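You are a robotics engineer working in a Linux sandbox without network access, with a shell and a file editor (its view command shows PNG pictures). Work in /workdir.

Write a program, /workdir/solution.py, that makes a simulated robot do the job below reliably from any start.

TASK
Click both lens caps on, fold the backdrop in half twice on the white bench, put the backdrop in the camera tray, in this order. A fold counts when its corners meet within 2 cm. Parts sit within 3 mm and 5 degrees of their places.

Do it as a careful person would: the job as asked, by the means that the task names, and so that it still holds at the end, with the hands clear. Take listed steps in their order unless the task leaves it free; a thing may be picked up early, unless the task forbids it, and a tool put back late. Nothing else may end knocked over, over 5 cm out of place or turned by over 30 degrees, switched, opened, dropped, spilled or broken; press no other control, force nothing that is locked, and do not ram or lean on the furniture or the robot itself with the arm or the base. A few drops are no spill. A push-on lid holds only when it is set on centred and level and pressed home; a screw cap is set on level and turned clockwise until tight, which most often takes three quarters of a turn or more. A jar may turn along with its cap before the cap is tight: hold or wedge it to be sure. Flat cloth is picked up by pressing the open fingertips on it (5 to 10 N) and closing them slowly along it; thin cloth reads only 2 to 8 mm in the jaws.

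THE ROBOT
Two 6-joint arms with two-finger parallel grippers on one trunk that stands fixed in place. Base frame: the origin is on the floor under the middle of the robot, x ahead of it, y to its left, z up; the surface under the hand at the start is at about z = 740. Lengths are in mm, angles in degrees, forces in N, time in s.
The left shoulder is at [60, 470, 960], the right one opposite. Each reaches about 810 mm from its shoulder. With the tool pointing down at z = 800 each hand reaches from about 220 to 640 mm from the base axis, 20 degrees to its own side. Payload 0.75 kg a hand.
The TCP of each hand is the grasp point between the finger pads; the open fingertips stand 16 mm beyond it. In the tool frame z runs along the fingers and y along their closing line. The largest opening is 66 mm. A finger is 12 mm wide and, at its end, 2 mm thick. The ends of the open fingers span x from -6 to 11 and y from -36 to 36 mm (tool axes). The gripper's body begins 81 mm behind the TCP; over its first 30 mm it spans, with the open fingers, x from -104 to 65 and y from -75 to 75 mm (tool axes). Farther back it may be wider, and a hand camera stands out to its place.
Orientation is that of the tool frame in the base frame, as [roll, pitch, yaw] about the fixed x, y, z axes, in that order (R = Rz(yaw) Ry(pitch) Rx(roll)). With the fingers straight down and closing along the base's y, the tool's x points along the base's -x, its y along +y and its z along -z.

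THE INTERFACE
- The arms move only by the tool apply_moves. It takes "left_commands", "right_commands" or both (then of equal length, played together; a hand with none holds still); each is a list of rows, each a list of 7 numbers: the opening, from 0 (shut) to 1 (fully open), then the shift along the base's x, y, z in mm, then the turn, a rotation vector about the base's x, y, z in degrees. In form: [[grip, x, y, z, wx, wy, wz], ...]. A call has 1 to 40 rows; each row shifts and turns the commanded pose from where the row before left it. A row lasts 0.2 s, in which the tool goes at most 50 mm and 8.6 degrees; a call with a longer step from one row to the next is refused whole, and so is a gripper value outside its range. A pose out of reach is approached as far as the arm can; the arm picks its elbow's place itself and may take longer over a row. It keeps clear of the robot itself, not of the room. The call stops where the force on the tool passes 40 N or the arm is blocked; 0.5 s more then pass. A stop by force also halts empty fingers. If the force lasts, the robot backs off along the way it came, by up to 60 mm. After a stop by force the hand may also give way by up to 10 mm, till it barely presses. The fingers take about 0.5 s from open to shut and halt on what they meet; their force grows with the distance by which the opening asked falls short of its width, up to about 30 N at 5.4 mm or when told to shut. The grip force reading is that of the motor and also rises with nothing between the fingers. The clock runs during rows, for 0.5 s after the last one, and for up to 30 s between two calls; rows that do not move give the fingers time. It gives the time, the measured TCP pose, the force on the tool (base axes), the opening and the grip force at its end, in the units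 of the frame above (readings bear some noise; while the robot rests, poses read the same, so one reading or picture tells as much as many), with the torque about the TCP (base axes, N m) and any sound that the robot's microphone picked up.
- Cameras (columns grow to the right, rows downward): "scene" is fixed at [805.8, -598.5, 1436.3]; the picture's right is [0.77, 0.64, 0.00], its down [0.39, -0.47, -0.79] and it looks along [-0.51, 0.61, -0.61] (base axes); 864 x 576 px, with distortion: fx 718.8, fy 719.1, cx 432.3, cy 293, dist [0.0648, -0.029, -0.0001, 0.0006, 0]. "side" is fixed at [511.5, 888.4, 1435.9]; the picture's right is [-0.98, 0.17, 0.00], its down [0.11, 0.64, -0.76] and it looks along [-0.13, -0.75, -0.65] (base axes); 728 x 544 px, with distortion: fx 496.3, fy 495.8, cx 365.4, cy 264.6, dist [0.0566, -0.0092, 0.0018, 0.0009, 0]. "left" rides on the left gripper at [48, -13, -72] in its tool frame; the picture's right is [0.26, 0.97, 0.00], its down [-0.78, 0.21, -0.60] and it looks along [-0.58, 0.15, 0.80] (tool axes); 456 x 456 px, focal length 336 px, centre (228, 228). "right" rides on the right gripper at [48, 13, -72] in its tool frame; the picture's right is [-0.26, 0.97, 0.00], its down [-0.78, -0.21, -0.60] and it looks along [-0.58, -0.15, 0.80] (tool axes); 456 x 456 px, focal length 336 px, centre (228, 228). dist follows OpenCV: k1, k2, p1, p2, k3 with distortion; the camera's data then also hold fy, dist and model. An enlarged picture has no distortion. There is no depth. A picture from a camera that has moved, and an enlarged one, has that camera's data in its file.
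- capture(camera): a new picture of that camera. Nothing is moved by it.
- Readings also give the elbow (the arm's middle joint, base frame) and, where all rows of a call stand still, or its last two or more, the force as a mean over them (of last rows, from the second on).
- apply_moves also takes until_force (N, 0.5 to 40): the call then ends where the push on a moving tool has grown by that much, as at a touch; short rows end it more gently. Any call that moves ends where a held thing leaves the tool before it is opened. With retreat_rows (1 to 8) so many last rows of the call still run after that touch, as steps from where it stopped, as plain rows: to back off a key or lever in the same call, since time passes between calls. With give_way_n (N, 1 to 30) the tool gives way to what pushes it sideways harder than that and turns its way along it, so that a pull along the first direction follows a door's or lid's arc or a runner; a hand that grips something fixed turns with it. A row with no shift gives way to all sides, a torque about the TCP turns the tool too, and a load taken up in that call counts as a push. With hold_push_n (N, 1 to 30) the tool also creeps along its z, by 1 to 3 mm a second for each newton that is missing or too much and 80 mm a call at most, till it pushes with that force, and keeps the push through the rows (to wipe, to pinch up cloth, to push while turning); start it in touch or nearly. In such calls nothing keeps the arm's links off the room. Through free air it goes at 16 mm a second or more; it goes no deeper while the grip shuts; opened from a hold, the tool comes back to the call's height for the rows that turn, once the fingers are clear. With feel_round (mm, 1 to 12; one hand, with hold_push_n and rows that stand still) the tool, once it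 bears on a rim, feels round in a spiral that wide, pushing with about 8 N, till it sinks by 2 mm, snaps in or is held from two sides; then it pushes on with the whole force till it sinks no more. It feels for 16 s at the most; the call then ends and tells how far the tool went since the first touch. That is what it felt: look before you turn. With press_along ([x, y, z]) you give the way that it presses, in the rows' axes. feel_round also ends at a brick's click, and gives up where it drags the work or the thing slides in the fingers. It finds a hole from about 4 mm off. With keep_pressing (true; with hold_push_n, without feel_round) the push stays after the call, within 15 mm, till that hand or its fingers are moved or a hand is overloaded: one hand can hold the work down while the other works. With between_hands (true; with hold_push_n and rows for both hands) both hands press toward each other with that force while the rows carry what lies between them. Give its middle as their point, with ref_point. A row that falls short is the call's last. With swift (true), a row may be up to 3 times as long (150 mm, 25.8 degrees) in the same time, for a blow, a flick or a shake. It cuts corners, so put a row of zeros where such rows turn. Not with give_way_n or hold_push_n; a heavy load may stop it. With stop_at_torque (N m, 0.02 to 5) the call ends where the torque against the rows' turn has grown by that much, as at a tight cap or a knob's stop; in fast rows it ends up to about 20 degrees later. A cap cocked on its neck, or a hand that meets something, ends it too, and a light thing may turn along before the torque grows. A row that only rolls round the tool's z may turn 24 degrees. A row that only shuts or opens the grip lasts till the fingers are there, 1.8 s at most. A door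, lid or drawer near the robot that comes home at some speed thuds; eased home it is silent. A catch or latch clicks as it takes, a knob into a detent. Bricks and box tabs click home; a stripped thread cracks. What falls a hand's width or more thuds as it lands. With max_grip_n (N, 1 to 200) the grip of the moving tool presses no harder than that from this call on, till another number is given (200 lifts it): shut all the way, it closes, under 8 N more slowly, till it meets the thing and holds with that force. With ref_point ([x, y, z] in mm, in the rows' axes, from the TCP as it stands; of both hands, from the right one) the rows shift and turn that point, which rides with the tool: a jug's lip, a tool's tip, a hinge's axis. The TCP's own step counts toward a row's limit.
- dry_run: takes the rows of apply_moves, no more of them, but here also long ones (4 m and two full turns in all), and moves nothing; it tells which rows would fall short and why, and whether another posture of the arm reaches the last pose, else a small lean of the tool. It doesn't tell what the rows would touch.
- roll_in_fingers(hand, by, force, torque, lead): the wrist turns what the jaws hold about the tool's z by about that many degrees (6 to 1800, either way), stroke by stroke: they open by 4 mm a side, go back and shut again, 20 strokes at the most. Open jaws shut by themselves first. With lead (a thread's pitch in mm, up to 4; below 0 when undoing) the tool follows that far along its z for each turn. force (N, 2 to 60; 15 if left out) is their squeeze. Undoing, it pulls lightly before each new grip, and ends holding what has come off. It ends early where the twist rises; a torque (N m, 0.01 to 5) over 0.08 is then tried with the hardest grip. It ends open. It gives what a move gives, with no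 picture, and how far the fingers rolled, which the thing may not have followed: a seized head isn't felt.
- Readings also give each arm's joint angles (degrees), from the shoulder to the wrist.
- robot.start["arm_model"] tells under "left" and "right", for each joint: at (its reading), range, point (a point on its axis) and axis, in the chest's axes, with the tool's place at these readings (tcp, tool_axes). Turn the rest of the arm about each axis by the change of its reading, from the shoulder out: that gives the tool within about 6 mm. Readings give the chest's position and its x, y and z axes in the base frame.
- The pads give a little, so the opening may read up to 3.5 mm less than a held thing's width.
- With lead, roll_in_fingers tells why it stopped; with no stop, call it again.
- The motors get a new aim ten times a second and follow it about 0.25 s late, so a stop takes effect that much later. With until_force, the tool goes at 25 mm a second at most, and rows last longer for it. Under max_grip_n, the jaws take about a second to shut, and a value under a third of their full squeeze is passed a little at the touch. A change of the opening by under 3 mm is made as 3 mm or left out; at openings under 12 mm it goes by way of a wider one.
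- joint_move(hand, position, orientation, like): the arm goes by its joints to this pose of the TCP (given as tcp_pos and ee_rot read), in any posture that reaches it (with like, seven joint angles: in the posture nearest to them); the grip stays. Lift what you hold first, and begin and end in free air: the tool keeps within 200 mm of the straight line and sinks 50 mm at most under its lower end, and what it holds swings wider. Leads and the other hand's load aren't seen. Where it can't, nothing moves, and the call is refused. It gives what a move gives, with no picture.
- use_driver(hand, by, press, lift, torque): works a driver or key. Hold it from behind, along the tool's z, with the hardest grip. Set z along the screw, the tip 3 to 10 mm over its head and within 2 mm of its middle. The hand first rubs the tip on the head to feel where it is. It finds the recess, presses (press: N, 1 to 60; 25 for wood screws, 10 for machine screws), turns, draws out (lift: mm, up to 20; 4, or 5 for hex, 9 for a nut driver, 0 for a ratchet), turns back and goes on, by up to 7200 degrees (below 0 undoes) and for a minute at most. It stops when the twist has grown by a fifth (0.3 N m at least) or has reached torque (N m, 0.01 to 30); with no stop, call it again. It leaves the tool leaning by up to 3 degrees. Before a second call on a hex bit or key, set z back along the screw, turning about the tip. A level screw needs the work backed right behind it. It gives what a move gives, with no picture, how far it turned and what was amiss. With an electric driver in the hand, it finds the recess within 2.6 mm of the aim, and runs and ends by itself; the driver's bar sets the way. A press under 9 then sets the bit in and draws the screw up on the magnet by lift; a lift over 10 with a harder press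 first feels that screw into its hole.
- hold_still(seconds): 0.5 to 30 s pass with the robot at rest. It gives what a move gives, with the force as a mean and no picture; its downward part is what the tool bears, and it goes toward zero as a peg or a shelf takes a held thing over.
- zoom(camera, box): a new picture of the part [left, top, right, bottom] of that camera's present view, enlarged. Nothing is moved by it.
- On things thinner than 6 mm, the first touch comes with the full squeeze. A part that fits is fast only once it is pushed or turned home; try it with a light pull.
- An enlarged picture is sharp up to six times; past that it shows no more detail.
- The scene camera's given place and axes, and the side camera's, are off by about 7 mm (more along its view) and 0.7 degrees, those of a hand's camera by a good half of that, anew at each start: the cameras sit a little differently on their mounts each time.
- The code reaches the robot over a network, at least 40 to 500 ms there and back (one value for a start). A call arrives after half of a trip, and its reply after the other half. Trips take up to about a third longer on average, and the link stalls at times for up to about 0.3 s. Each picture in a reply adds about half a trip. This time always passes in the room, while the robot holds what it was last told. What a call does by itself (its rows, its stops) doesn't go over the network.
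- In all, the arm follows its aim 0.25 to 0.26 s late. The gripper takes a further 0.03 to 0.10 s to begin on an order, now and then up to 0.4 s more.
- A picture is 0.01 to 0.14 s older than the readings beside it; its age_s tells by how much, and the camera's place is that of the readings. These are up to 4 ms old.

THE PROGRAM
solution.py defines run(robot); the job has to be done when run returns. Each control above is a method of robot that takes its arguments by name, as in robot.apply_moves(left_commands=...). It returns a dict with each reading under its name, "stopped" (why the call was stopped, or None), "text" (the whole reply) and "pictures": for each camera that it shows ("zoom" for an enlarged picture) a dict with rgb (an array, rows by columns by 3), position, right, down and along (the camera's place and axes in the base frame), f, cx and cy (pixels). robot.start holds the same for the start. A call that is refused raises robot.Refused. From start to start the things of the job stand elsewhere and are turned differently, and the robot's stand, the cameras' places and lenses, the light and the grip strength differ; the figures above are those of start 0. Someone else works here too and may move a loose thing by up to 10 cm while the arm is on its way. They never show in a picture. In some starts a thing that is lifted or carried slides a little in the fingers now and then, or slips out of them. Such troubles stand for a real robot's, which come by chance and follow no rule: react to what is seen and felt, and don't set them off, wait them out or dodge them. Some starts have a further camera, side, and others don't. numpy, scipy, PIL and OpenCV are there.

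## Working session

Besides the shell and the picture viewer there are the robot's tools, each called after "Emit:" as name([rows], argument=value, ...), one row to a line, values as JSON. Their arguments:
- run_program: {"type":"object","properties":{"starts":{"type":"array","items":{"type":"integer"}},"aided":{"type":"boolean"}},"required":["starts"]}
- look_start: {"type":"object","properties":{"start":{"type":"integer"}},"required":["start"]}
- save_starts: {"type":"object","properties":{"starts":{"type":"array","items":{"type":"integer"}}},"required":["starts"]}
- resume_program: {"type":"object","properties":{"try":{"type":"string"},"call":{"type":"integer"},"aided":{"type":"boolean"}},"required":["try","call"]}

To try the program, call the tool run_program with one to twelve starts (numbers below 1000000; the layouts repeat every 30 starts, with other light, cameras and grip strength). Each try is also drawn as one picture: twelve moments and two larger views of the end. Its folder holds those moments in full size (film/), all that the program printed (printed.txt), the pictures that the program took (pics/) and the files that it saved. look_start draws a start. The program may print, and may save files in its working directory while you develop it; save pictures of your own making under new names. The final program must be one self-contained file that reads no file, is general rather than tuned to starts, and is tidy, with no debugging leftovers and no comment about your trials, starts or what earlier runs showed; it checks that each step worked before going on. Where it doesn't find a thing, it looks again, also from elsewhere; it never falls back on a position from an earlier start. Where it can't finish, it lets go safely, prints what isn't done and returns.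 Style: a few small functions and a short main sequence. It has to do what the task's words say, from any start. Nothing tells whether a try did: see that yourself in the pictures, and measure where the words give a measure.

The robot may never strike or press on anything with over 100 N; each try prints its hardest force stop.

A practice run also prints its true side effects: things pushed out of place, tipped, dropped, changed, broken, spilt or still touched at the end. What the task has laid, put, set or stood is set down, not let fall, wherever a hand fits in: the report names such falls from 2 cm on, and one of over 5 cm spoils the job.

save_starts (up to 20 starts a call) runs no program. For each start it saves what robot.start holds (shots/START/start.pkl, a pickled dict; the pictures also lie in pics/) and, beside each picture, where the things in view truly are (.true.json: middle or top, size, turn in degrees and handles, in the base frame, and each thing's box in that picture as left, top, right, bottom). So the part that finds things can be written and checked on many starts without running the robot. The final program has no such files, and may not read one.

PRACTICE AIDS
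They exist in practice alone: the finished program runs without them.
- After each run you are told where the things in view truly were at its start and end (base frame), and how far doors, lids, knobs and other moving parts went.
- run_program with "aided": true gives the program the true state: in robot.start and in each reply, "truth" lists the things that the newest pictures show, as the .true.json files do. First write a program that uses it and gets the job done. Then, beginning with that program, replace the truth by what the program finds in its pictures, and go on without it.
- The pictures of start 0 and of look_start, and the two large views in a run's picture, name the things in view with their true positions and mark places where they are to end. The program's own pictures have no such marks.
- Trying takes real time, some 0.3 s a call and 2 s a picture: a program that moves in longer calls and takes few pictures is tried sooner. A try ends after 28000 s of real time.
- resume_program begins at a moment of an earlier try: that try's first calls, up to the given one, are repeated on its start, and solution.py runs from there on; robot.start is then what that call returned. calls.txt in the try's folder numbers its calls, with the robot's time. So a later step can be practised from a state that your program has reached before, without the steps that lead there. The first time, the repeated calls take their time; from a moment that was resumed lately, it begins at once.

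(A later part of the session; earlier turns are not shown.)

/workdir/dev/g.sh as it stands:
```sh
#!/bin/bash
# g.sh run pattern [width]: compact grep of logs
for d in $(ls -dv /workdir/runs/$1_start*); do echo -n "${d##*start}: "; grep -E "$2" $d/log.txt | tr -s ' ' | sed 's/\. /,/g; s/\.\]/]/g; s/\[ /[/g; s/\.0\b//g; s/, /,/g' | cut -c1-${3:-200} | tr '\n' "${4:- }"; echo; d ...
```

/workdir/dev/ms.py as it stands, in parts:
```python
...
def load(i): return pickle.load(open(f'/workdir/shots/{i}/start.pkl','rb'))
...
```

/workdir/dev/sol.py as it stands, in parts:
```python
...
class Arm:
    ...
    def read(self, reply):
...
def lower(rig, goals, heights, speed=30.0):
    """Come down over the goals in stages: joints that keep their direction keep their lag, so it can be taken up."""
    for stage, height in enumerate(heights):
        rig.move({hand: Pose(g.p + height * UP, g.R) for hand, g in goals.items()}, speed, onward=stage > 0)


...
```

Emit:
run_program(starts=[74,75,79,60,78,83,84,85,86,87,88,89], aided=true)

```text
start 74: the program ran to its end; ended at 502 s after 306 calls; force stops 0; side effects: backdrop is still touched; picture: runs/059_start74/film.png
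truly, at the start (base frame, mm): lens cap middle [351.0, -218.0, 747.0], turned -53.0 degrees; lens cap middle [399.0, -361.0, 747.0], turned -82.0 degrees; backdrop middle [495.0, 29.0, 751.0], its own corners [[350.0, 154.0, 741.0], [403.0, -125.0, 741.0], [639.0, -96.0, 741.0], [592.0, 188.0, 741.0]], 53% lying open; white bench top [595.0, 470.0, 740.0], turned -90.0 degrees; backdrop tray top [465.0, 405.0, 744.0], turned -90.0 degrees; camera tray middle [465.0, 405.0, 757.0], turned -90.0 degrees
truly, at the end (base frame, mm): lens cap middle [529.0, -290.0, 821.0], turned -56.0 degrees; lens cap middle [461.0, -290.0, 821.0], turned -92.0 degrees; backdrop middle [504.0, 30.0, 747.0], its own corners [[592.0, 229.0, 741.0], [567.0, -168.0, 743.0], [568.0, -174.0, 745.0], [595.0, 225.0, 743.0]], 51% lying open; white bench top [595.0, 470.0, 740.0], turned -90.0 degrees; backdrop tray top [465.0, 405.0, 744.0], turned -90.0 degrees; camera tray middle [465.0, 405.0, 757.0], turned -90.0 degrees; stack tube middle [525.0, 610.0, 790.0], turned -90.0 degrees; test slug middle [395.0, 640.0, 752.0], turned -90.0 degrees

start 75: the program ran to its end; ended at 516 s after 317 calls; force stops 0; side effects: backdrop is still touched; picture: runs/059_start75/film.png
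truly, at the start (base frame, mm): lens cap middle [468.0, -151.0, 747.0], turned -68.0 degrees; lens cap middle [386.0, -282.0, 747.0], turned -95.0 degrees; backdrop middle [495.0, 29.0, 751.0], its own corners [[350.0, 154.0, 741.0], [403.0, -125.0, 741.0], [639.0, -96.0, 741.0], [592.0, 188.0, 741.0]], 53% lying open; white bench top [595.0, 470.0, 740.0], turned -90.0 degrees; backdrop tray top [465.0, 405.0, 744.0], turned -90.0 degrees; camera tray middle [465.0, 405.0, 757.0], turned -90.0 degrees
truly, at the end (base frame, mm): lens cap middle [529.0, -290.0, 821.0], turned -12.0 degrees; lens cap middle [461.0, -290.0, 821.0], turned -96.0 degrees; backdrop middle [502.0, 22.0, 749.0], its own corners [[595.0, 219.0, 741.0], [561.0, -178.0, 743.0], [559.0, -182.0, 745.0], [597.0, 215.0, 743.0]], 50% lying open; white bench top [595.0, 470.0, 740.0], turned -90.0 degrees; backdrop tray top [465.0, 405.0, 744.0], turned -90.0 degrees; camera tray middle [465.0, 405.0, 757.0], turned -90.0 degrees; stack tube middle [525.0, 610.0, 790.0], turned -90.0 degrees; test slug middle [395.0, 640.0, 752.0], turned -90.0 degrees

start 79: the program ran to its end; ended at 403 s after 306 calls; force stops 0; side effects: backdrop is still touched; picture: runs/059_start79/film.png
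truly, at the start (base frame, mm): lens cap middle [465.0, -185.0, 747.0], turned -74.0 degrees; lens cap middle [373.0, -308.0, 747.0], turned -118.0 degrees; backdrop middle [495.0, 29.0, 751.0], its own corners [[350.0, 154.0, 741.0], [403.0, -125.0, 741.0], [639.0, -96.0, 741.0], [592.0, 188.0, 741.0]], 53% lying open; white bench top [595.0, 470.0, 740.0], turned -90.0 degrees; backdrop tray top [465.0, 405.0, 744.0], turned -90.0 degrees; camera tray middle [465.0, 405.0, 757.0], turned -90.0 degrees
truly, at the end (base frame, mm): lens cap middle [529.0, -290.0, 821.0], turned -24.0 degrees; lens cap middle [461.0, -290.0, 821.0], turned -119.0 degrees; backdrop middle [497.0, 38.0, 750.0], its own corners [[590.0, 235.0, 741.0], [558.0, -162.0, 744.0], [557.0, -164.0, 745.0], [590.0, 231.0, 743.0]], 49% lying open; white bench top [595.0, 470.0, 740.0], turned -90.0 degrees; backdrop tray top [465.0, 405.0, 744.0], turned -90.0 degrees; camera tray middle [465.0, 405.0, 757.0], turned -90.0 degrees; stack tube middle [525.0, 610.0, 790.0], turned -90.0 degrees; test slug middle [395.0, 640.0, 752.0], turned -90.0 degrees

start 60: the program ran to its end; ended at 431 s after 306 calls; force stops 0; side effects: backdrop is still touched; picture: runs/059_start60/film.png
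truly, at the start (base frame, mm): lens cap middle [328.0, -154.0, 747.0], turned -96.0 degrees; lens cap middle [311.0, -340.0, 747.0], turned -103.0 degrees; backdrop middle [495.0, 29.0, 751.0], its own corners [[350.0, 154.0, 741.0], [403.0, -125.0, 741.0], [639.0, -96.0, 741.0], [592.0, 188.0, 741.0]], 53% lying open; white bench top [595.0, 470.0, 740.0], turned -90.0 degrees; backdrop tray top [465.0, 405.0, 744.0], turned -90.0 degrees
truly, at the end (base frame, mm): lens cap middle [529.0, -290.0, 821.0], turned -97.0 degrees; lens cap middle [461.0, -290.0, 821.0], turned -103.0 degrees; backdrop middle [496.0, 39.0, 749.0], its own corners [[588.0, 238.0, 741.0], [557.0, -159.0, 744.0], [554.0, -164.0, 744.0], [588.0, 232.0, 743.0]], 49% lying open; white bench top [595.0, 470.0, 740.0], turned -90.0 degrees; backdrop tray top [465.0, 405.0, 744.0], turned -90.0 degrees; camera tray middle [465.0, 405.0, 757.0], turned -90.0 degrees; stack tube middle [525.0, 610.0, 790.0], turned -90.0 degrees; test slug middle [395.0, 640.0, 752.0], turned -90.0 degrees

start 78: the program ran to its end; ended at 317 s after 240 calls; force stops 0; side effects: backdrop is still touched; picture: runs/059_start78/film.png
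truly, at the start (base frame, mm): lens cap middle [309.0, -250.0, 747.0], turned -61.0 degrees; lens cap middle [469.0, -375.0, 747.0], turned -87.0 degrees; backdrop middle [495.0, 29.0, 751.0], its own corners [[350.0, 154.0, 741.0], [403.0, -125.0, 741.0], [639.0, -96.0, 741.0], [592.0, 188.0, 741.0]], 53% lying open; white bench top [595.0, 470.0, 740.0], turned -90.0 degrees; backdrop tray top [465.0, 405.0, 744.0], turned -90.0 degrees; camera tray middle [465.0, 405.0, 757.0], turned -90.0 degrees
truly, at the end (base frame, mm): lens cap middle [529.0, -290.0, 821.0], turned -58.0 degrees; lens cap middle [461.0, -290.0, 821.0], turned -147.0 degrees; backdrop middle [505.0, 20.0, 747.0], its own corners [[597.0, 217.0, 741.0], [562.0, -179.0, 743.0], [564.0, -184.0, 745.0], [602.0, 212.0, 743.0]], 51% lying open; white bench top [595.0, 470.0, 740.0], turned -90.0 degrees; backdrop tray top [465.0, 405.0, 744.0], turned -90.0 degrees; camera tray middle [465.0, 405.0, 757.0], turned -90.0 degrees; stack tube middle [525.0, 610.0, 790.0], turned -90.0 degrees; test slug middle [395.0, 640.0, 752.0], turned -90.0 degrees

start 83: the program ran to its end; ended at 490 s after 350 calls; force stops 0; side effects: backdrop is still touched; picture: runs/059_start83/film.png
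truly, at the start (base frame, mm): lens cap middle [377.0, -188.0, 747.0], turned -100.0 degrees; lens cap middle [295.0, -289.0, 747.0], turned -64.0 degrees; backdrop middle [495.0, 29.0, 751.0], its own corners [[350.0, 154.0, 741.0], [403.0, -125.0, 741.0], [639.0, -96.0, 741.0], [592.0, 188.0, 741.0]], 53% lying open; white bench top [595.0, 470.0, 740.0], turned -90.0 degrees; backdrop tray top [465.0, 405.0, 744.0], turned -90.0 degrees; camera tray middle [465.0, 405.0, 757.0], turned -90.0 degrees
truly, at the end (base frame, mm): lens cap middle [461.0, -290.0, 821.0], turned -100.0 degrees; lens cap middle [529.0, -290.0, 821.0], turned -64.0 degrees; backdrop middle [487.0, 24.0, 749.0], its own corners [[588.0, 220.0, 741.0], [545.0, -173.0, 744.0], [537.0, -179.0, 743.0], [586.0, 213.0, 743.0]], 49% lying open; white bench top [595.0, 470.0, 740.0], turned -90.0 degrees; backdrop tray top [465.0, 405.0, 744.0], turned -90.0 degrees; camera tray middle [465.0, 405.0, 757.0], turned -90.0 degrees; stack tube middle [525.0, 610.0, 790.0], turned -90.0 degrees; test slug middle [395.0, 640.0, 752.0], turned -90.0 degrees

start 84: the program ran to its end; ended at 363 s after 287 calls; force stops 0; side effects: backdrop is still touched; picture: runs/059_start84/film.png
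truly, at the start (base frame, mm): lens cap middle [410.0, -165.0, 747.0], turned -57.0 degrees; lens cap middle [333.0, -223.0, 747.0], turned -97.0 degrees; backdrop middle [495.0, 29.0, 751.0], its own corners [[350.0, 154.0, 741.0], [403.0, -125.0, 741.0], [639.0, -96.0, 741.0], [592.0, 188.0, 741.0]], 53% lying open; white bench top [595.0, 470.0, 740.0], turned -90.0 degrees; backdrop tray top [465.0, 405.0, 744.0], turned -90.0 degrees
truly, at the end (base frame, mm): lens cap middle [529.0, -290.0, 821.0], turned -117.0 degrees; lens cap middle [461.0, -290.0, 821.0], turned -99.0 degrees; backdrop middle [504.0, 30.0, 747.0], its own corners [[581.0, 238.0, 741.0], [567.0, -163.0, 744.0], [559.0, -179.0, 741.0], [600.0, 220.0, 741.0]], 50% lying open; white bench top [595.0, 470.0, 740.0], turned -90.0 degrees; backdrop tray top [465.0, 405.0, 744.0], turned -90.0 degrees; camera tray middle [465.0, 405.0, 757.0], turned -90.0 degrees; stack tube middle [525.0, 610.0, 790.0], turned -90.0 degrees; test slug middle [395.0, 640.0, 752.0], turned -90.0 degrees

start 85: the program ran to its end; ended at 400 s after 306 calls; force stops 0; side effects: backdrop is still touched; picture: runs/059_start85/film.png
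truly, at the start (base frame, mm): lens cap middle [425.0, -196.0, 747.0], turned -76.0 degrees; lens cap middle [329.0, -273.0, 747.0], turned -108.0 degrees; backdrop middle [495.0, 29.0, 751.0], its own corners [[350.0, 154.0, 741.0], [403.0, -125.0, 741.0], [639.0, -96.0, 741.0], [592.0, 188.0, 741.0]], 53% lying open; white bench top [595.0, 470.0, 740.0], turned -90.0 degrees; backdrop tray top [465.0, 405.0, 744.0], turned -90.0 degrees
truly, at the end (base frame, mm): lens cap middle [461.0, -290.0, 821.0], turned -46.0 degrees; lens cap middle [529.0, -290.0, 821.0], turned -108.0 degrees; backdrop middle [508.0, 28.0, 748.0], its own corners [[600.0, 226.0, 741.0], [568.0, -172.0, 743.0], [567.0, -177.0, 745.0], [601.0, 222.0, 743.0]], 50% lying open; white bench top [595.0, 470.0, 740.0], turned -90.0 degrees; backdrop tray top [465.0, 405.0, 744.0], turned -90.0 degrees; camera tray middle [465.0, 405.0, 757.0], turned -90.0 degrees; stack tube middle [525.0, 610.0, 790.0], turned -90.0 degrees; test slug middle [395.0, 640.0, 752.0], turned -90.0 degrees

start 86: the program ran to its end; ended at 459 s after 338 calls; force stops 1, the hardest at 44 N; side effects: backdrop is still touched; picture: runs/059_start86/film.png
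truly, at the start (base frame, mm): lens cap middle [374.0, -193.0, 747.0], turned -104.0 degrees; lens cap middle [318.0, -276.0, 747.0], turned -72.0 degrees; backdrop middle [495.0, 29.0, 751.0], its own corners [[350.0, 154.0, 741.0], [403.0, -125.0, 741.0], [639.0, -96.0, 741.0], [592.0, 188.0, 741.0]], 53% lying open; white bench top [595.0, 470.0, 740.0], turned -90.0 degrees; backdrop tray top [465.0, 405.0, 744.0], turned -90.0 degrees; camera tray middle [465.0, 405.0, 757.0], turned -90.0 degrees
truly, at the end (base frame, mm): lens cap middle [529.0, -290.0, 821.0], turned -111.0 degrees; lens cap middle [461.0, -290.0, 821.0], turned -77.0 degrees; backdrop middle [514.0, 28.0, 746.0], its own corners [[606.0, 229.0, 741.0], [574.0, -170.0, 743.0], [572.0, -177.0, 744.0], [607.0, 221.0, 743.0]], 51% lying open; white bench top [595.0, 470.0, 740.0], turned -90.0 degrees; backdrop tray top [465.0, 405.0, 744.0], turned -90.0 degrees; camera tray middle [465.0, 405.0, 757.0], turned -90.0 degrees; stack tube middle [525.0, 610.0, 790.0], turned -90.0 degrees; test slug middle [395.0, 640.0, 752.0], turned -90.0 degrees

start 87: the program ran to its end; ended at 443 s after 284 calls; force stops 0; side effects: backdrop is still touched; picture: runs/059_start87/film.png
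truly, at the start (base frame, mm): lens cap middle [375.0, -175.0, 747.0], turned -75.0 degrees; lens cap middle [371.0, -284.0, 747.0], turned -104.0 degrees; backdrop middle [495.0, 29.0, 751.0], its own corners [[350.0, 154.0, 741.0], [403.0, -125.0, 741.0], [639.0, -96.0, 741.0], [592.0, 188.0, 741.0]], 53% lying open; white bench top [595.0, 470.0, 740.0], turned -90.0 degrees; backdrop tray top [465.0, 405.0, 744.0], turned -90.0 degrees
truly, at the end (base frame, mm): lens cap middle [529.0, -290.0, 821.0], turned -85.0 degrees; lens cap middle [461.0, -290.0, 821.0], turned -104.0 degrees; backdrop middle [503.0, 24.0, 748.0], its own corners [[599.0, 221.0, 741.0], [560.0, -176.0, 744.0], [557.0, -180.0, 745.0], [601.0, 213.0, 743.0]], 50% lying open; white bench top [595.0, 470.0, 740.0], turned -90.0 degrees; backdrop tray top [465.0, 405.0, 744.0], turned -90.0 degrees; camera tray middle [465.0, 405.0, 757.0], turned -90.0 degrees; stack tube middle [525.0, 610.0, 790.0], turned -90.0 degrees; test slug middle [395.0, 640.0, 752.0], turned -90.0 degrees

start 88: the program ran to its end; ended at 462 s after 317 calls; force stops 0; side effects: backdrop is still touched; picture: runs/059_start88/film.png
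truly, at the start (base frame, mm): lens cap middle [503.0, -205.0, 747.0], turned -91.0 degrees; lens cap middle [356.0, -198.0, 747.0], turned -123.0 degrees; backdrop middle [495.0, 29.0, 751.0], its own corners [[350.0, 154.0, 741.0], [403.0, -125.0, 741.0], [639.0, -96.0, 741.0], [592.0, 188.0, 741.0]], 53% lying open; white bench top [595.0, 470.0, 740.0], turned -90.0 degrees; backdrop tray top [465.0, 405.0, 744.0], turned -90.0 degrees; camera tray middle [465.0, 405.0, 757.0], turned -90.0 degrees
truly, at the end (base frame, mm): lens cap middle [461.0, -290.0, 821.0], turned -41.0 degrees; lens cap middle [529.0, -290.0, 821.0], turned -123.0 degrees; backdrop middle [504.0, 27.0, 749.0], its own corners [[597.0, 226.0, 741.0], [565.0, -171.0, 743.0], [563.0, -174.0, 744.0], [599.0, 217.0, 743.0]], 50% lying open; white bench top [595.0, 470.0, 740.0], turned -90.0 degrees; backdrop tray top [465.0, 405.0, 744.0], turned -90.0 degrees; camera tray middle [465.0, 405.0, 757.0], turned -90.0 degrees; stack tube middle [525.0, 610.0, 790.0], turned -90.0 degrees; test slug middle [395.0, 640.0, 752.0], turned -90.0 degrees

start 89: the program ran to its end; ended at 552 s after 330 calls; force stops 0; side effects: backdrop is still touched; picture: runs/059_start89/film.png
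truly, at the start (base frame, mm): lens cap middle [498.0, -178.0, 747.0], turned -109.0 degrees; lens cap middle [300.0, -213.0, 747.0], turned -57.0 degrees; backdrop middle [495.0, 29.0, 751.0], its own corners [[350.0, 154.0, 741.0], [403.0, -125.0, 741.0], [639.0, -96.0, 741.0], [592.0, 188.0, 741.0]], 53% lying open; white bench top [595.0, 470.0, 740.0], turned -90.0 degrees; backdrop tray top [465.0, 405.0, 744.0], turned -90.0 degrees; camera tray middle [465.0, 405.0, 757.0], turned -90.0 degrees
truly, at the end (base frame, mm): lens cap middle [461.0, -290.0, 821.0], turned -116.0 degrees; lens cap middle [529.0, -290.0, 821.0], turned -56.0 degrees; backdrop middle [506.0, 22.0, 746.0], its own corners [[602.0, 216.0, 741.0], [563.0, -176.0, 744.0], [558.0, -185.0, 743.0], [606.0, 214.0, 742.0]], 51% lying open; white bench top [595.0, 470.0, 740.0], turned -90.0 degrees; backdrop tray top [465.0, 405.0, 744.0], turned -90.0 degrees; camera tray middle [465.0, 405.0, 757.0], turned -90.0 degrees; stack tube middle [525.0, 610.0, 790.0], turned -90.0 degrees; test slug middle [395.0, 640.0, 752.0], turned -90.0 degrees
```

```bash
cd /workdir; cat > dev/capsum.py <<'E'
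import sys,glob,re
for d in sorted(glob.glob(f'/workdir/runs/{sys.argv[1]}_start*'),key=lambda s:int(s.split('start')[-1])):
    out=[];n=0
    for l in open(d+'/log.txt'):
        if l.startswith('TOP'): n=0
        elif l.startswith('PL'): n+=1
        elif l.startswith('SLIDE'): out.append(f"{n}{l.split()[1][0]}")
        elif l.startswith(('PRESS','PICK')): out.append(l[:2].lower()+l.split()[1][0])
        elif l.startswith('EVENT') and 'sank' not in l and 'left the tool' not in l: out.append(l.strip()[6:90])
    print(d.split('start')[-1],*out)
E
python3 dev/capsum.py 059; grep -h STAT runs/059*/log.txt | sort -k3,3 -k4,4n -k2,2n | sed 's/STAT //; s/, /,/g' | pr -2 -t -w 150
```

```text
60 piT 2T prT piT 2T prT
74 piT 2T prT piT 2T prT
75 piT 2T prT piT 2F 3T prT
78 piT 2T prT piT 2T prT
79 piT 2T prT piT 2T prT
83 piT 2T prT piT 2T prT
84 piT 2T prT piT 2T prT
85 piT 2T prT piT 2T prT
86 piF piT 2T prT piT 2T prT call 155 t 198.0 stopped in row 7 (right hand): the force on the tool passed its lim
87 piT 2T prT piT 2T prT
88 piF piT 3T prT piT 2T prT
89 piF call 39 t 53.7 None right hand out of reach, approached as far as the arm can: row 1 call 41 t 55.4 None right hand out of reach, approached as far as the arm can: row 1 call 44 t 64.4 None right hand out of reach, approached as far as the arm can: row 3 call 45 t 65.9 None right hand out of reach, approached as far as the arm can: row 3 call 46 t 67.5 None right hand out of reach, approached as far as the arm can: row 3 call 48 t 72.2 None right hand out of reach, approached as far as the arm can: row 4 piF call 50 t 76.0 None right hand out of reach, approached as far as the arm can: row 3 call 53 t 82.4 None right hand out of reach, approached as far as the arm can: row 1 call 55 t 84.0 None right hand out of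 reach, approached as far as the arm can: row 1 call 58 t 93.9 None right hand out of reach, approached as far as the arm can: row 3 call 59 t 95.6 None right hand out of reach, approached as far as the arm can: row 4 call 60 t 97.1 None right hand out of reach, approached as far as the arm can: row 3 call 62 t 101.0 None right hand out of reach, approached as far as the arm can: row  piT 2T prT piT 2T prT
0 l 7 [10.7,3.9,7] [[54,25,-127],[-59,18,-127]] 128 2.3			   0 r 7 [7.5,0.5,12] [[-72,3,-127],[41,12,-127]] 128 2.4
0 l 7 [7.0,-1.3,13] [[44,18,-128],[-69,6,-128]] 129 2.0			   1 r 7 [7.6,-1.7,16] [[-58,-6,-131],[49,0,-131]] 132 2.2
0 l 7 [8.6,0.5,15] [[45,16,-128],[-65,8,-128]] 129 2.4			   1 r 7 [8.3,-2.3,15] [[-59,1,-129],[51,7,-129]] 130 2.2
1 l 7 [10.4,3.5,13] [[55,25,-127],[-57,17,-127]] 128 2.1		   1 r 7 [8.3,-2.4,13] [[-63,-2,-126],[54,5,-126]] 127 2.2
1 l 7 [8.1,0.4,16] [[50,17,-129],[-61,8,-129]] 130 1.9			   2 r 7 [7.1,-1.4,16] [[-68,5,-127],[49,14,-127]] 128 2.2
1 l 7 [9.6,2.1,14] [[63,17,-123],[-57,10,-123]] 124 2.2			   2 r 7 [7.8,-0.3,16] [[-63,3,-127],[52,12,-127]] 128 2.2
1 l 7 [9.6,3.8,12] [[51,14,-124],[-70,2,-124]] 125 2.3			   2 r 7 [8.6,-1.5,11] [[-60,-3,-127],[55,-1,-127]] 128 2.5
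2 l 7 [7.4,0.9,13] [[53,28,-123],[-71,16,-123]] 124 2.0			   2 r 7 [8.8,-1.0,17] [[-53,0,-131],[48,5,-131]] 132 2.0
2 l 7 [8.4,0.8,14] [[50,15,-130],[-60,8,-130]] 131 1.9			   3 r 7 [6.9,-2.3,16] [[-73,-4,-122],[63,8,-122]] 123 2.4
2 l 7 [8.7,1.5,17] [[56,18,-128],[-56,13,-128]] 129 2.2			   3 r 7 [8.2,-0.1,13] [[-63,6,-127],[45,11,-127]] 128 2.3
3 l 7 [9.3,2.3,14] [[49,15,-125],[-60,9,-125]] 126 2.6			   3 r 7 [8.2,-2.4,15] [[-61,-3,-123],[64,5,-123]] 124 2.4
3 l 7 [9.4,3.0,15] [[58,19,-122],[-78,10,-122]] 123 2.2			   3 r 7 [8.7,-1.0,16] [[-49,-3,-133],[49,2,-133]] 134 2.2
0 l 11 [11.6,-0.4,13] [[51,20,-123],[-69,12,-123]] 124 2.6		   0 r 11 [11.8,-1.4,13] [[-57,0,-127],[59,9,-127]] 128 2.4
0 l 11 [13.5,3.4,15] [[47,22,-127],[-72,13,-127]] 128 2.4		   0 r 11 [12.0,-1.5,14] [[-68,1,-125],[59,9,-125]] 126 2.4
1 l 11 [12.7,1.0,16] [[55,23,-127],[-63,13,-127]] 128 2.4		   0 r 11 [12.6,-0.9,13] [[-56,0,-127],[57,5,-127]] 128 2.6
1 l 11 [13.5,3.2,10] [[46,19,-128],[-60,13,-128]] 129 2.4		   0 r 11 [12.6,-1.6,16] [[-67,8,-126],[53,16,-126]] 127 2.3
1 l 11 [14.8,3.2,11] [[59,31,-125],[-59,24,-125]] 126 2.3		   1 r 11 [11.0,0.9,12] [[-68,9,-128],[39,14,-128]] 129 2.4
2 l 11 [12.4,1.1,13] [[59,15,-122],[-71,7,-122]] 123 2.3		   2 r 11 [11.4,-1.8,14] [[-64,-2,-124],[54,4,-124]] 125 2.2
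2 l 11 [12.9,1.2,15] [[58,26,-129],[-50,22,-129]] 130 2.7		   2 r 11 [12.9,-1.7,16] [[-56,-2,-133],[46,2,-133]] 134 2.6
2 l 11 [13.1,0.2,13] [[48,24,-130],[-60,13,-130]] 131 2.2		   2 r 11 [13.6,-1.9,16] [[-62,3,-127],[52,8,-127]] 128 2.2
2 l 11 [13.9,2.0,7] [[65,22,-121],[-60,11,-121]] 122 2.6		   3 r 11 [11.6,-1.2,14] [[-68,6,-127],[57,15,-127]] 128 2.4
3 l 11 [11.0,-0.5,14] [[55,24,-127],[-54,18,-127]] 128 2.3		   3 r 11 [12.1,-0.9,15] [[-68,9,-128],[52,18,-128]] 129 2.2
3 l 11 [11.7,0.6,13] [[56,31,-125],[-66,23,-125]] 126 2.6		   3 r 11 [12.1,-1.8,14] [[-62,1,-126],[54,6,-126]] 127 2.5
3 l 11 [12.1,1.2,15] [[55,23,-130],[-60,14,-130]] 131 2.2		   3 r 11 [12.2,-1.5,14] [[-59,2,-129],[53,6,-129]] 130 2.4
0 l 16 [16.9,0.6,13] [[48,23,-127],[-62,16,-127]] 128 2.6		   0 r 16 [16.5,-1.5,13] [[-60,4,-126],[54,10,-126]] 127 2.3
0 l 16 [18.0,2.1,11] [[46,34,-128],[-62,24,-128]] 129 2.4		   0 r 16 [17.2,-0.8,14] [[-62,8,-127],[54,17,-127]] 128 2.4
0 l 16 [18.4,2.3,13] [[54,30,-128],[-54,22,-128]] 129 2.3		   0 r 16 [17.5,-1.5,14] [[-60,10,-130],[56,20,-130]] 131 2.4
1 l 16 [16.6,1.3,15] [[57,28,-124],[-72,19,-124]] 125 2.4		   0 r 16 [18.7,-4.0,19] [[-60,16,-127],[47,20,-127]] 128 2.5
1 l 16 [17.6,0.7,15] [[53,26,-125],[-62,18,-125]] 126 2.6		   1 r 16 [16.3,-1.4,12] [[-61,7,-125],[65,17,-125]] 126 2.4
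2 l 16 [16.6,0.8,14] [[55,27,-126],[-65,17,-126]] 127 2.4		   1 r 16 [17.0,-1.0,12] [[-53,6,-129],[57,10,-129]] 130 2.6
2 l 16 [17.3,1.2,9] [[45,23,-130],[-56,18,-130]] 131 2.4		   1 r 16 [17.4,-1.3,14] [[-65,7,-125],[58,17,-125]] 126 2.4
2 l 16 [18.1,2.4,10] [[57,33,-125],[-58,27,-125]] 126 2.4		   1 r 16 [17.7,-1.8,15] [[-63,13,-126],[50,22,-126]] 127 2.3
3 l 16 [16.6,0.4,11] [[72,23,-119],[-58,14,-119]] 120 2.4		   2 r 16 [15.3,-0.5,10] [[-69,11,-128],[43,18,-128]] 129 2.4
3 l 16 [17.2,1.5,12] [[58,32,-130],[-50,25,-130]] 131 2.4		   3 r 16 [15.3,-1.2,13] [[-61,3,-126],[52,10,-126]] 127 2.3
3 l 16 [17.8,1.5,14] [[50,28,-132],[-57,18,-132]] 133 2.5		   3 r 16 [17.3,-2.4,14] [[-61,8,-127],[55,13,-127]] 128 2.2
3 l 16 [18.4,3.9,12] [[64,19,-120],[-70,11,-120]] 121 2.3		   3 r 16 [18.3,0.0,15] [[-54,1,-133],[49,7,-133]] 134 2.4
0 l 23 [23.8,0.1,14] [[52,39,-127],[-57,33,-127]] 128 2.6		   0 r 23 [24.2,0.4,14] [[-59,10,-127],[52,16,-127]] 128 2.2
0 l 23 [25.0,0.4,12] [[47,26,-128],[-57,22,-128]] 129 2.5		   0 r 23 [24.7,-1.9,13] [[-61,14,-126],[57,20,-126]] 127 2.4
0 l 23 [25.1,2.2,10] [[62,36,-124],[-59,24,-124]] 125 2.2		   0 r 23 [24.7,-2.3,16] [[-60,17,-128],[55,23,-128]] 129 2.2
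0 l 23 [26.7,4.1,11] [[51,30,-123],[-72,20,-123]] 124 1.9		   1 r 23 [24.0,-1.8,13] [[-58,9,-126],[49,16,-126]] 127 2.3
1 l 23 [22.7,0.4,12] [[55,43,-123],[-69,32,-123]] 124 2.4		   1 r 23 [24.6,-1.6,16] [[-58,16,-129],[50,22,-129]] 130 2.0
1 l 23 [23.7,1.5,15] [[48,30,-129],[-61,22,-129]] 130 2.2		   1 r 23 [25.1,-2.7,16] [[-65,22,-127],[49,31,-127]] 128 2.2
1 l 23 [24.0,0.9,14] [[51,33,-129],[-50,25,-129]] 130 2.5		   1 r 23 [25.6,-2.5,14] [[-67,16,-126],[54,25,-126]] 127 2.4
2 l 23 [24.3,-0.2,12] [[47,31,-126],[-56,26,-126]] 127 2.2		   2 r 23 [22.8,0.5,11] [[-64,13,-123],[68,25,-123]] 124 2.4
2 l 23 [24.8,3.4,15] [[61,33,-122],[-74,24,-122]] 123 2.2		   2 r 23 [24.5,-2.4,19] [[-71,14,-122],[61,23,-122]] 123 2.4
3 l 23 [23.7,0.6,16] [[49,42,-124],[-67,28,-124]] 126 2.0		   2 r 23 [24.6,-0.7,16] [[-67,20,-126],[51,26,-126]] 127 2.3
3 l 23 [24.9,1.0,12] [[45,33,-127],[-64,24,-127]] 128 2.0		   2 r 23 [27.1,-3.8,13] [[-53,10,-131],[53,14,-131]] 132 2.2
3 l 23 [26.0,2.7,8] [[55,41,-126],[-55,33,-126]] 127 2.1		   3 r 23 [22.3,1.2,13] [[-67,16,-128],[37,23,-128]] 129 2.4
```

```bash
cd /workdir; cat > dev/tm.py <<'E'
import sys,glob,cv2,numpy as np,re
rows={}
for d in sorted(glob.glob(f'/workdir/runs/{sys.argv[1]}_start*'),key=lambda s:int(s.split('start')[-1])):
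    for l in open(d+'/log.txt'):
        if l.startswith('STAT'):
            _,k,h,i=l.split()[:4]
            f=glob.glob(f'{d}/p*_tent{k}{h}.png')
            if not f: continue
            im=cv2.imread(f[0]); H=im.shape[0]; im=im[:int(H*.5),int(H*.25):int(H*.75)]; im=cv2.resize(im,(150,150),interpolation=cv2.INTER_AREA)
            cv2.putText(im,f"{d.split('start')[-1]} k{k} {h}{i}",(2,146),0,.42,(0,255,255),1)
            rows.setdefault((h,int(i)),[]).append(im)
n=max(map(len,rows.values()))
cv2.imwrite('/workdir/m.png',np.vstack([np.hstack(r+[r[0]*0]*(n-len(r))) for k,r in sorted(rows.items())]))
E
python3 dev/tm.py 059; dev/g.sh 059 '^PAIR' 40 | awk '{print $1,$2,$3,$4,$5,$6}' | tr '\n' ';'; echo; grep -E '^(PICK|CAPS|LENSES)' runs/059_start89/log.txt | head -12| cut -c1-150; grep -B6 -A3 'call 155' runs/059_start86/log.txt | cut -c1-200
```

```text
60: PAIR [0,6] [3,5]  ;74: PAIR [-2,4] [-1,6]  ;75: PAIR [-1,4] [2,4]  ;78: PAIR [-5,5] [-2,5]  ;79: PAIR [0,4] [1,2]  ;83: PAIR [2,7] [8,6]  ;84: PAIR [-19,18] [8,16]  ;85: PAIR [-1,4] [1,5]  ;86: PAIR [-2,8] [3,7]  ;87: PAIR [-2,8] [3,4]  ;88: PAIR [-2,9] [2,3]  ;89: PAIR [-4,2] [5,9]  ;
LENSES right [[463.3, -289.2, 825.6], [531.5, -288.6, 825.6]]
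PICK False 66.0
CAPS [[597.0, -192.0, 747.0, 0], [300.0, -213.0, 747.0, 0]] t 45.2
PICK False 0.0
CAPS [[597.0, -192.0, 747.0, 0], [300.0, -213.0, 747.0, 0]] t 72.2
PICK True 39.4
CAPS [[594.0, -200.0, 805.0, 2], [300.0, -213.0, 747.0, 0]] t 101.0
PICK True 39.4
CAPS [[461.0, -290.0, 821.0, 0], [302.0, -217.0, 875.0, 1]] t 136.8
CAPS [[461.0, -290.0, 821.0, 0], [529.0, -290.0, 821.0, 0]]
FOUR [435. 127. 392. 202.] [[-1, -1], [73, -34], [-7, -3], [-3, -3]]
 180.3 touch     l p[474.2 166.  743. ] lag[-3.4  4.7  8.9] F[-7.   5.3  9.4] w0.0
 180.3 touch     r p[ 508.1 -127.4  742.5] lag[ 2.2 -0.3  8.4] F[1.3 2.  4.6] w0.0
FOUR [440. 157. 398. 202.] [[-1, -2], [22, -80], [-8, -1], [-8, 5]]
 196.1 touch     l p[418.4 220.5 741.2] lag[-5.1  4.6  7.9] F[-8.9  6.2  8.8] w0.0
 196.1 touch     r p[ 400.3 -218.6  741.9] lag[-0.1 -0.9 12.1] F[-5.6 -3.4  8. ] w0.0
EVENT call 155 t 198.0 stopped in row 7 (right hand): the force on the tool passed its limit at 44 N (the readings are from after the stop); the commanded pose is now the measured one stopped in row 7
FOUR [431. 161. 374. 222.] [[0, -3], [48, -85], [-8, -3], [-4, -5]]
 209.9 touch     l p[533.8  95.7 743.4] lag[2.5 0.9 3.6] F[-13.3  10.5   8.4] w0.0
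 209.9 touch     r p[ 330.2 -161.5  741.7] lag[ 0.9 -0.6 12.4] F[-6.1 -5.8 12.2] w0.0
```

View /workdir/m.png

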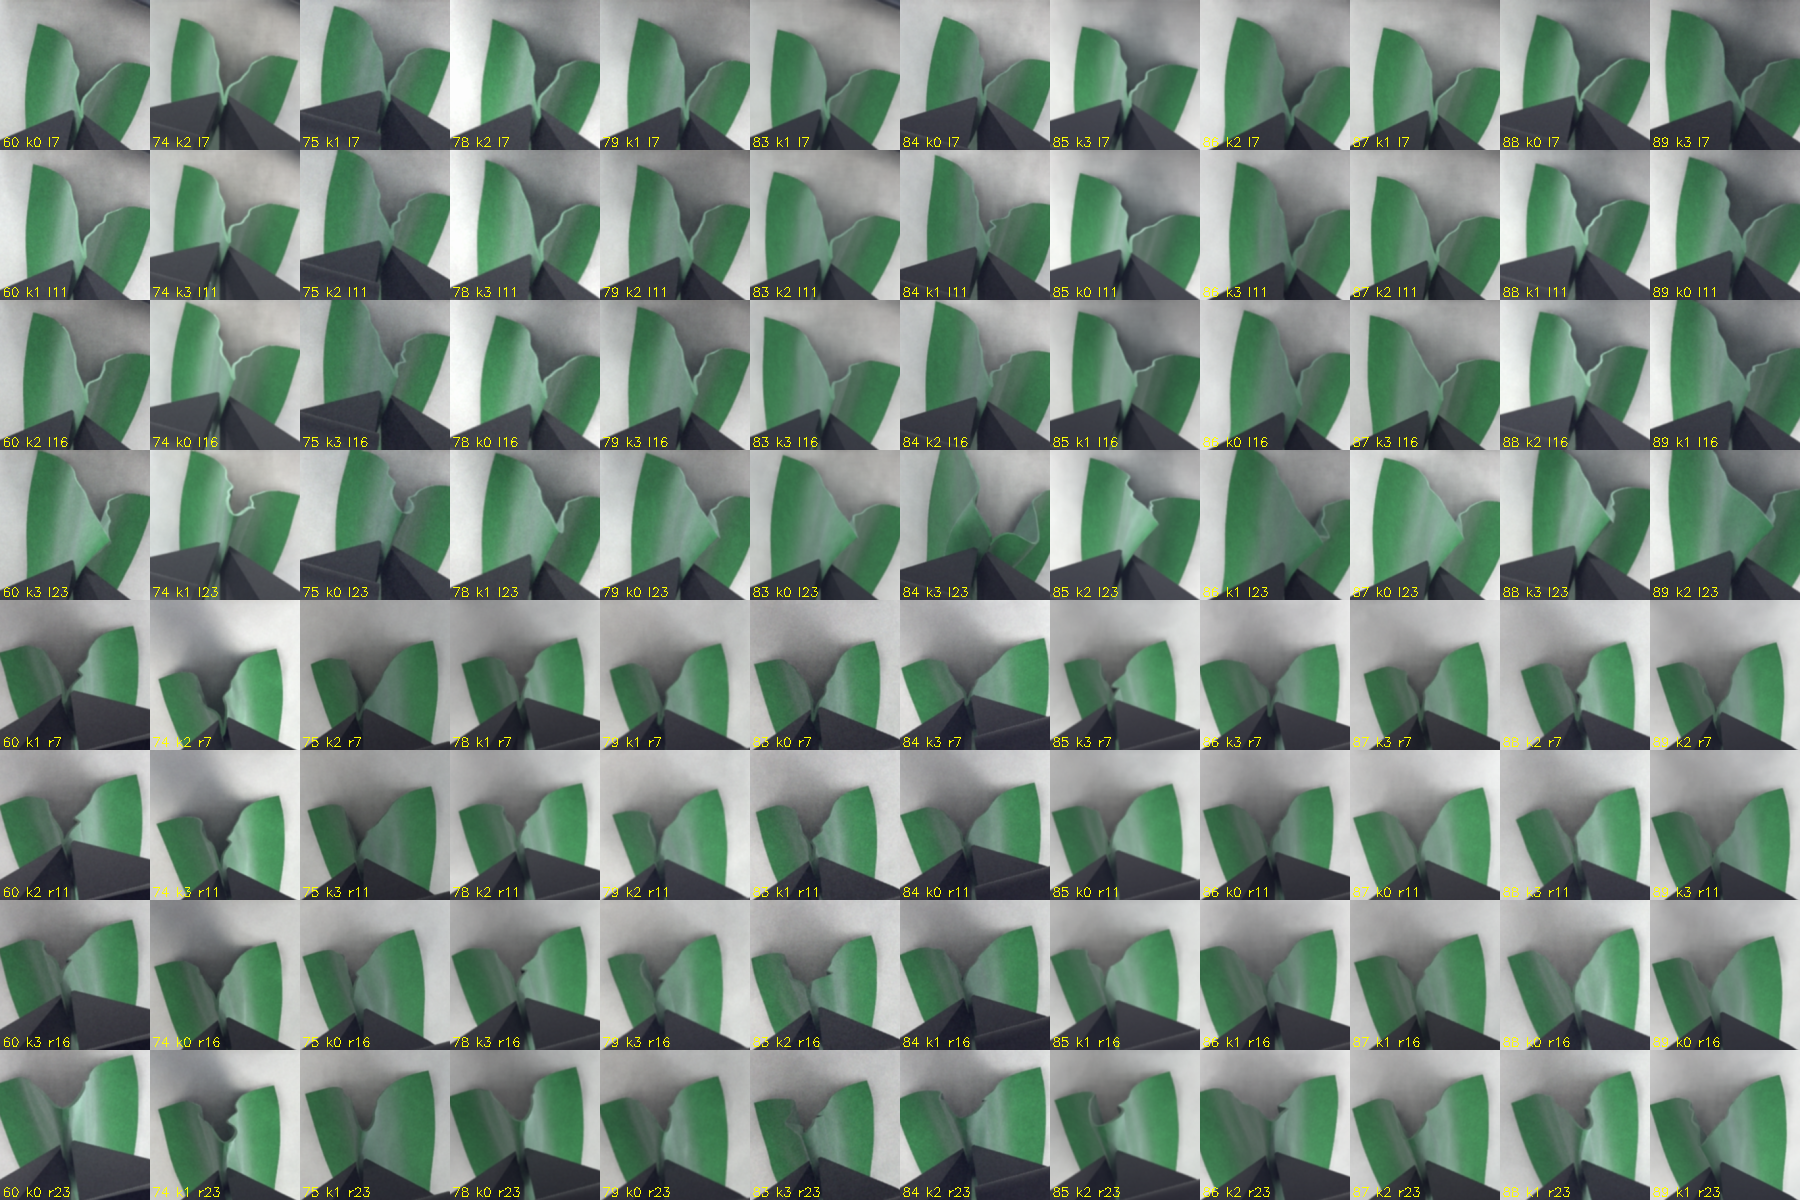

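```bash
cd /workdir; python3 - <<'E'
import glob,re,ast,numpy as np
seen={}
for f in sorted(glob.glob('runs/0[45]*_start*/log.txt')):
    L=open(f).read().split('\n')
    for i,l in enumerate(L):
        if l.startswith('PICK False') and L[i+1].startswith('CAPS'):
            c=ast.literal_eval(L[i+1][5:].split(' t ')[0])
            seen[f.split('start')[1].split('/')[0]]=[(int(p[0]),int(p[1]),int(np.hypot(p[0]-60,p[1]+470))) for p in c]
            break
for k,v in seen.items(): print(k,v)
E
python3 - <<'E'
import pickle,glob
for s in (89,74,60):
    n,d,e=pickle.load(open(f'/workdir/runs/049_start74/cal.pkl','rb')) if False else (0,0,0)
E
grep -n 'shoulder' /workdir/dev/sol.py
```

```text
11 [(296, -57, 475), (461, -290, 439)]
15 [(468, -151, 517), (364, -208, 401)]
6 [(392, -244, 401), (341, -209, 383)]
26 [(300, -179, 377), (318, -276, 322)]
24 [(410, -165, 464), (461, -290, 439)]
39 [(387, -223, 409), (461, -290, 439)]
49 [(465, -185, 495), (329, -239, 354)]
56 [(302, -179, 378), (318, -276, 322)]
57 [(375, -175, 431), (315, -204, 368)]
61 [(291, -140, 402), (329, -219, 367)]
66 [(309, -182, 380), (461, -290, 439)]
74 [(351, -218, 384), (374, -309, 352)]
75 [(468, -151, 517), (461, -290, 439)]
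86 [(297, -166, 385), (318, -276, 322)]
88 [(462, -162, 506), (356, -198, 401)]
89 [(597, -192, 604), (300, -213, 351)]
22:WRIST, REACH = 216.0, 570.0                 # fingertips to wrist, and wrist to shoulder at the most
106:        self.shoulder = self.chest.p + self.chest.R @ self.model["point"][1]
144:        """The pose with the least lean, away from the shoulder, at which the arm reaches p."""
145:        away = p - self.arms[hand].shoulder
480:    hand = min(HANDS, key=lambda h: norm(rig.arms[h].shoulder - lenses[0]))
```

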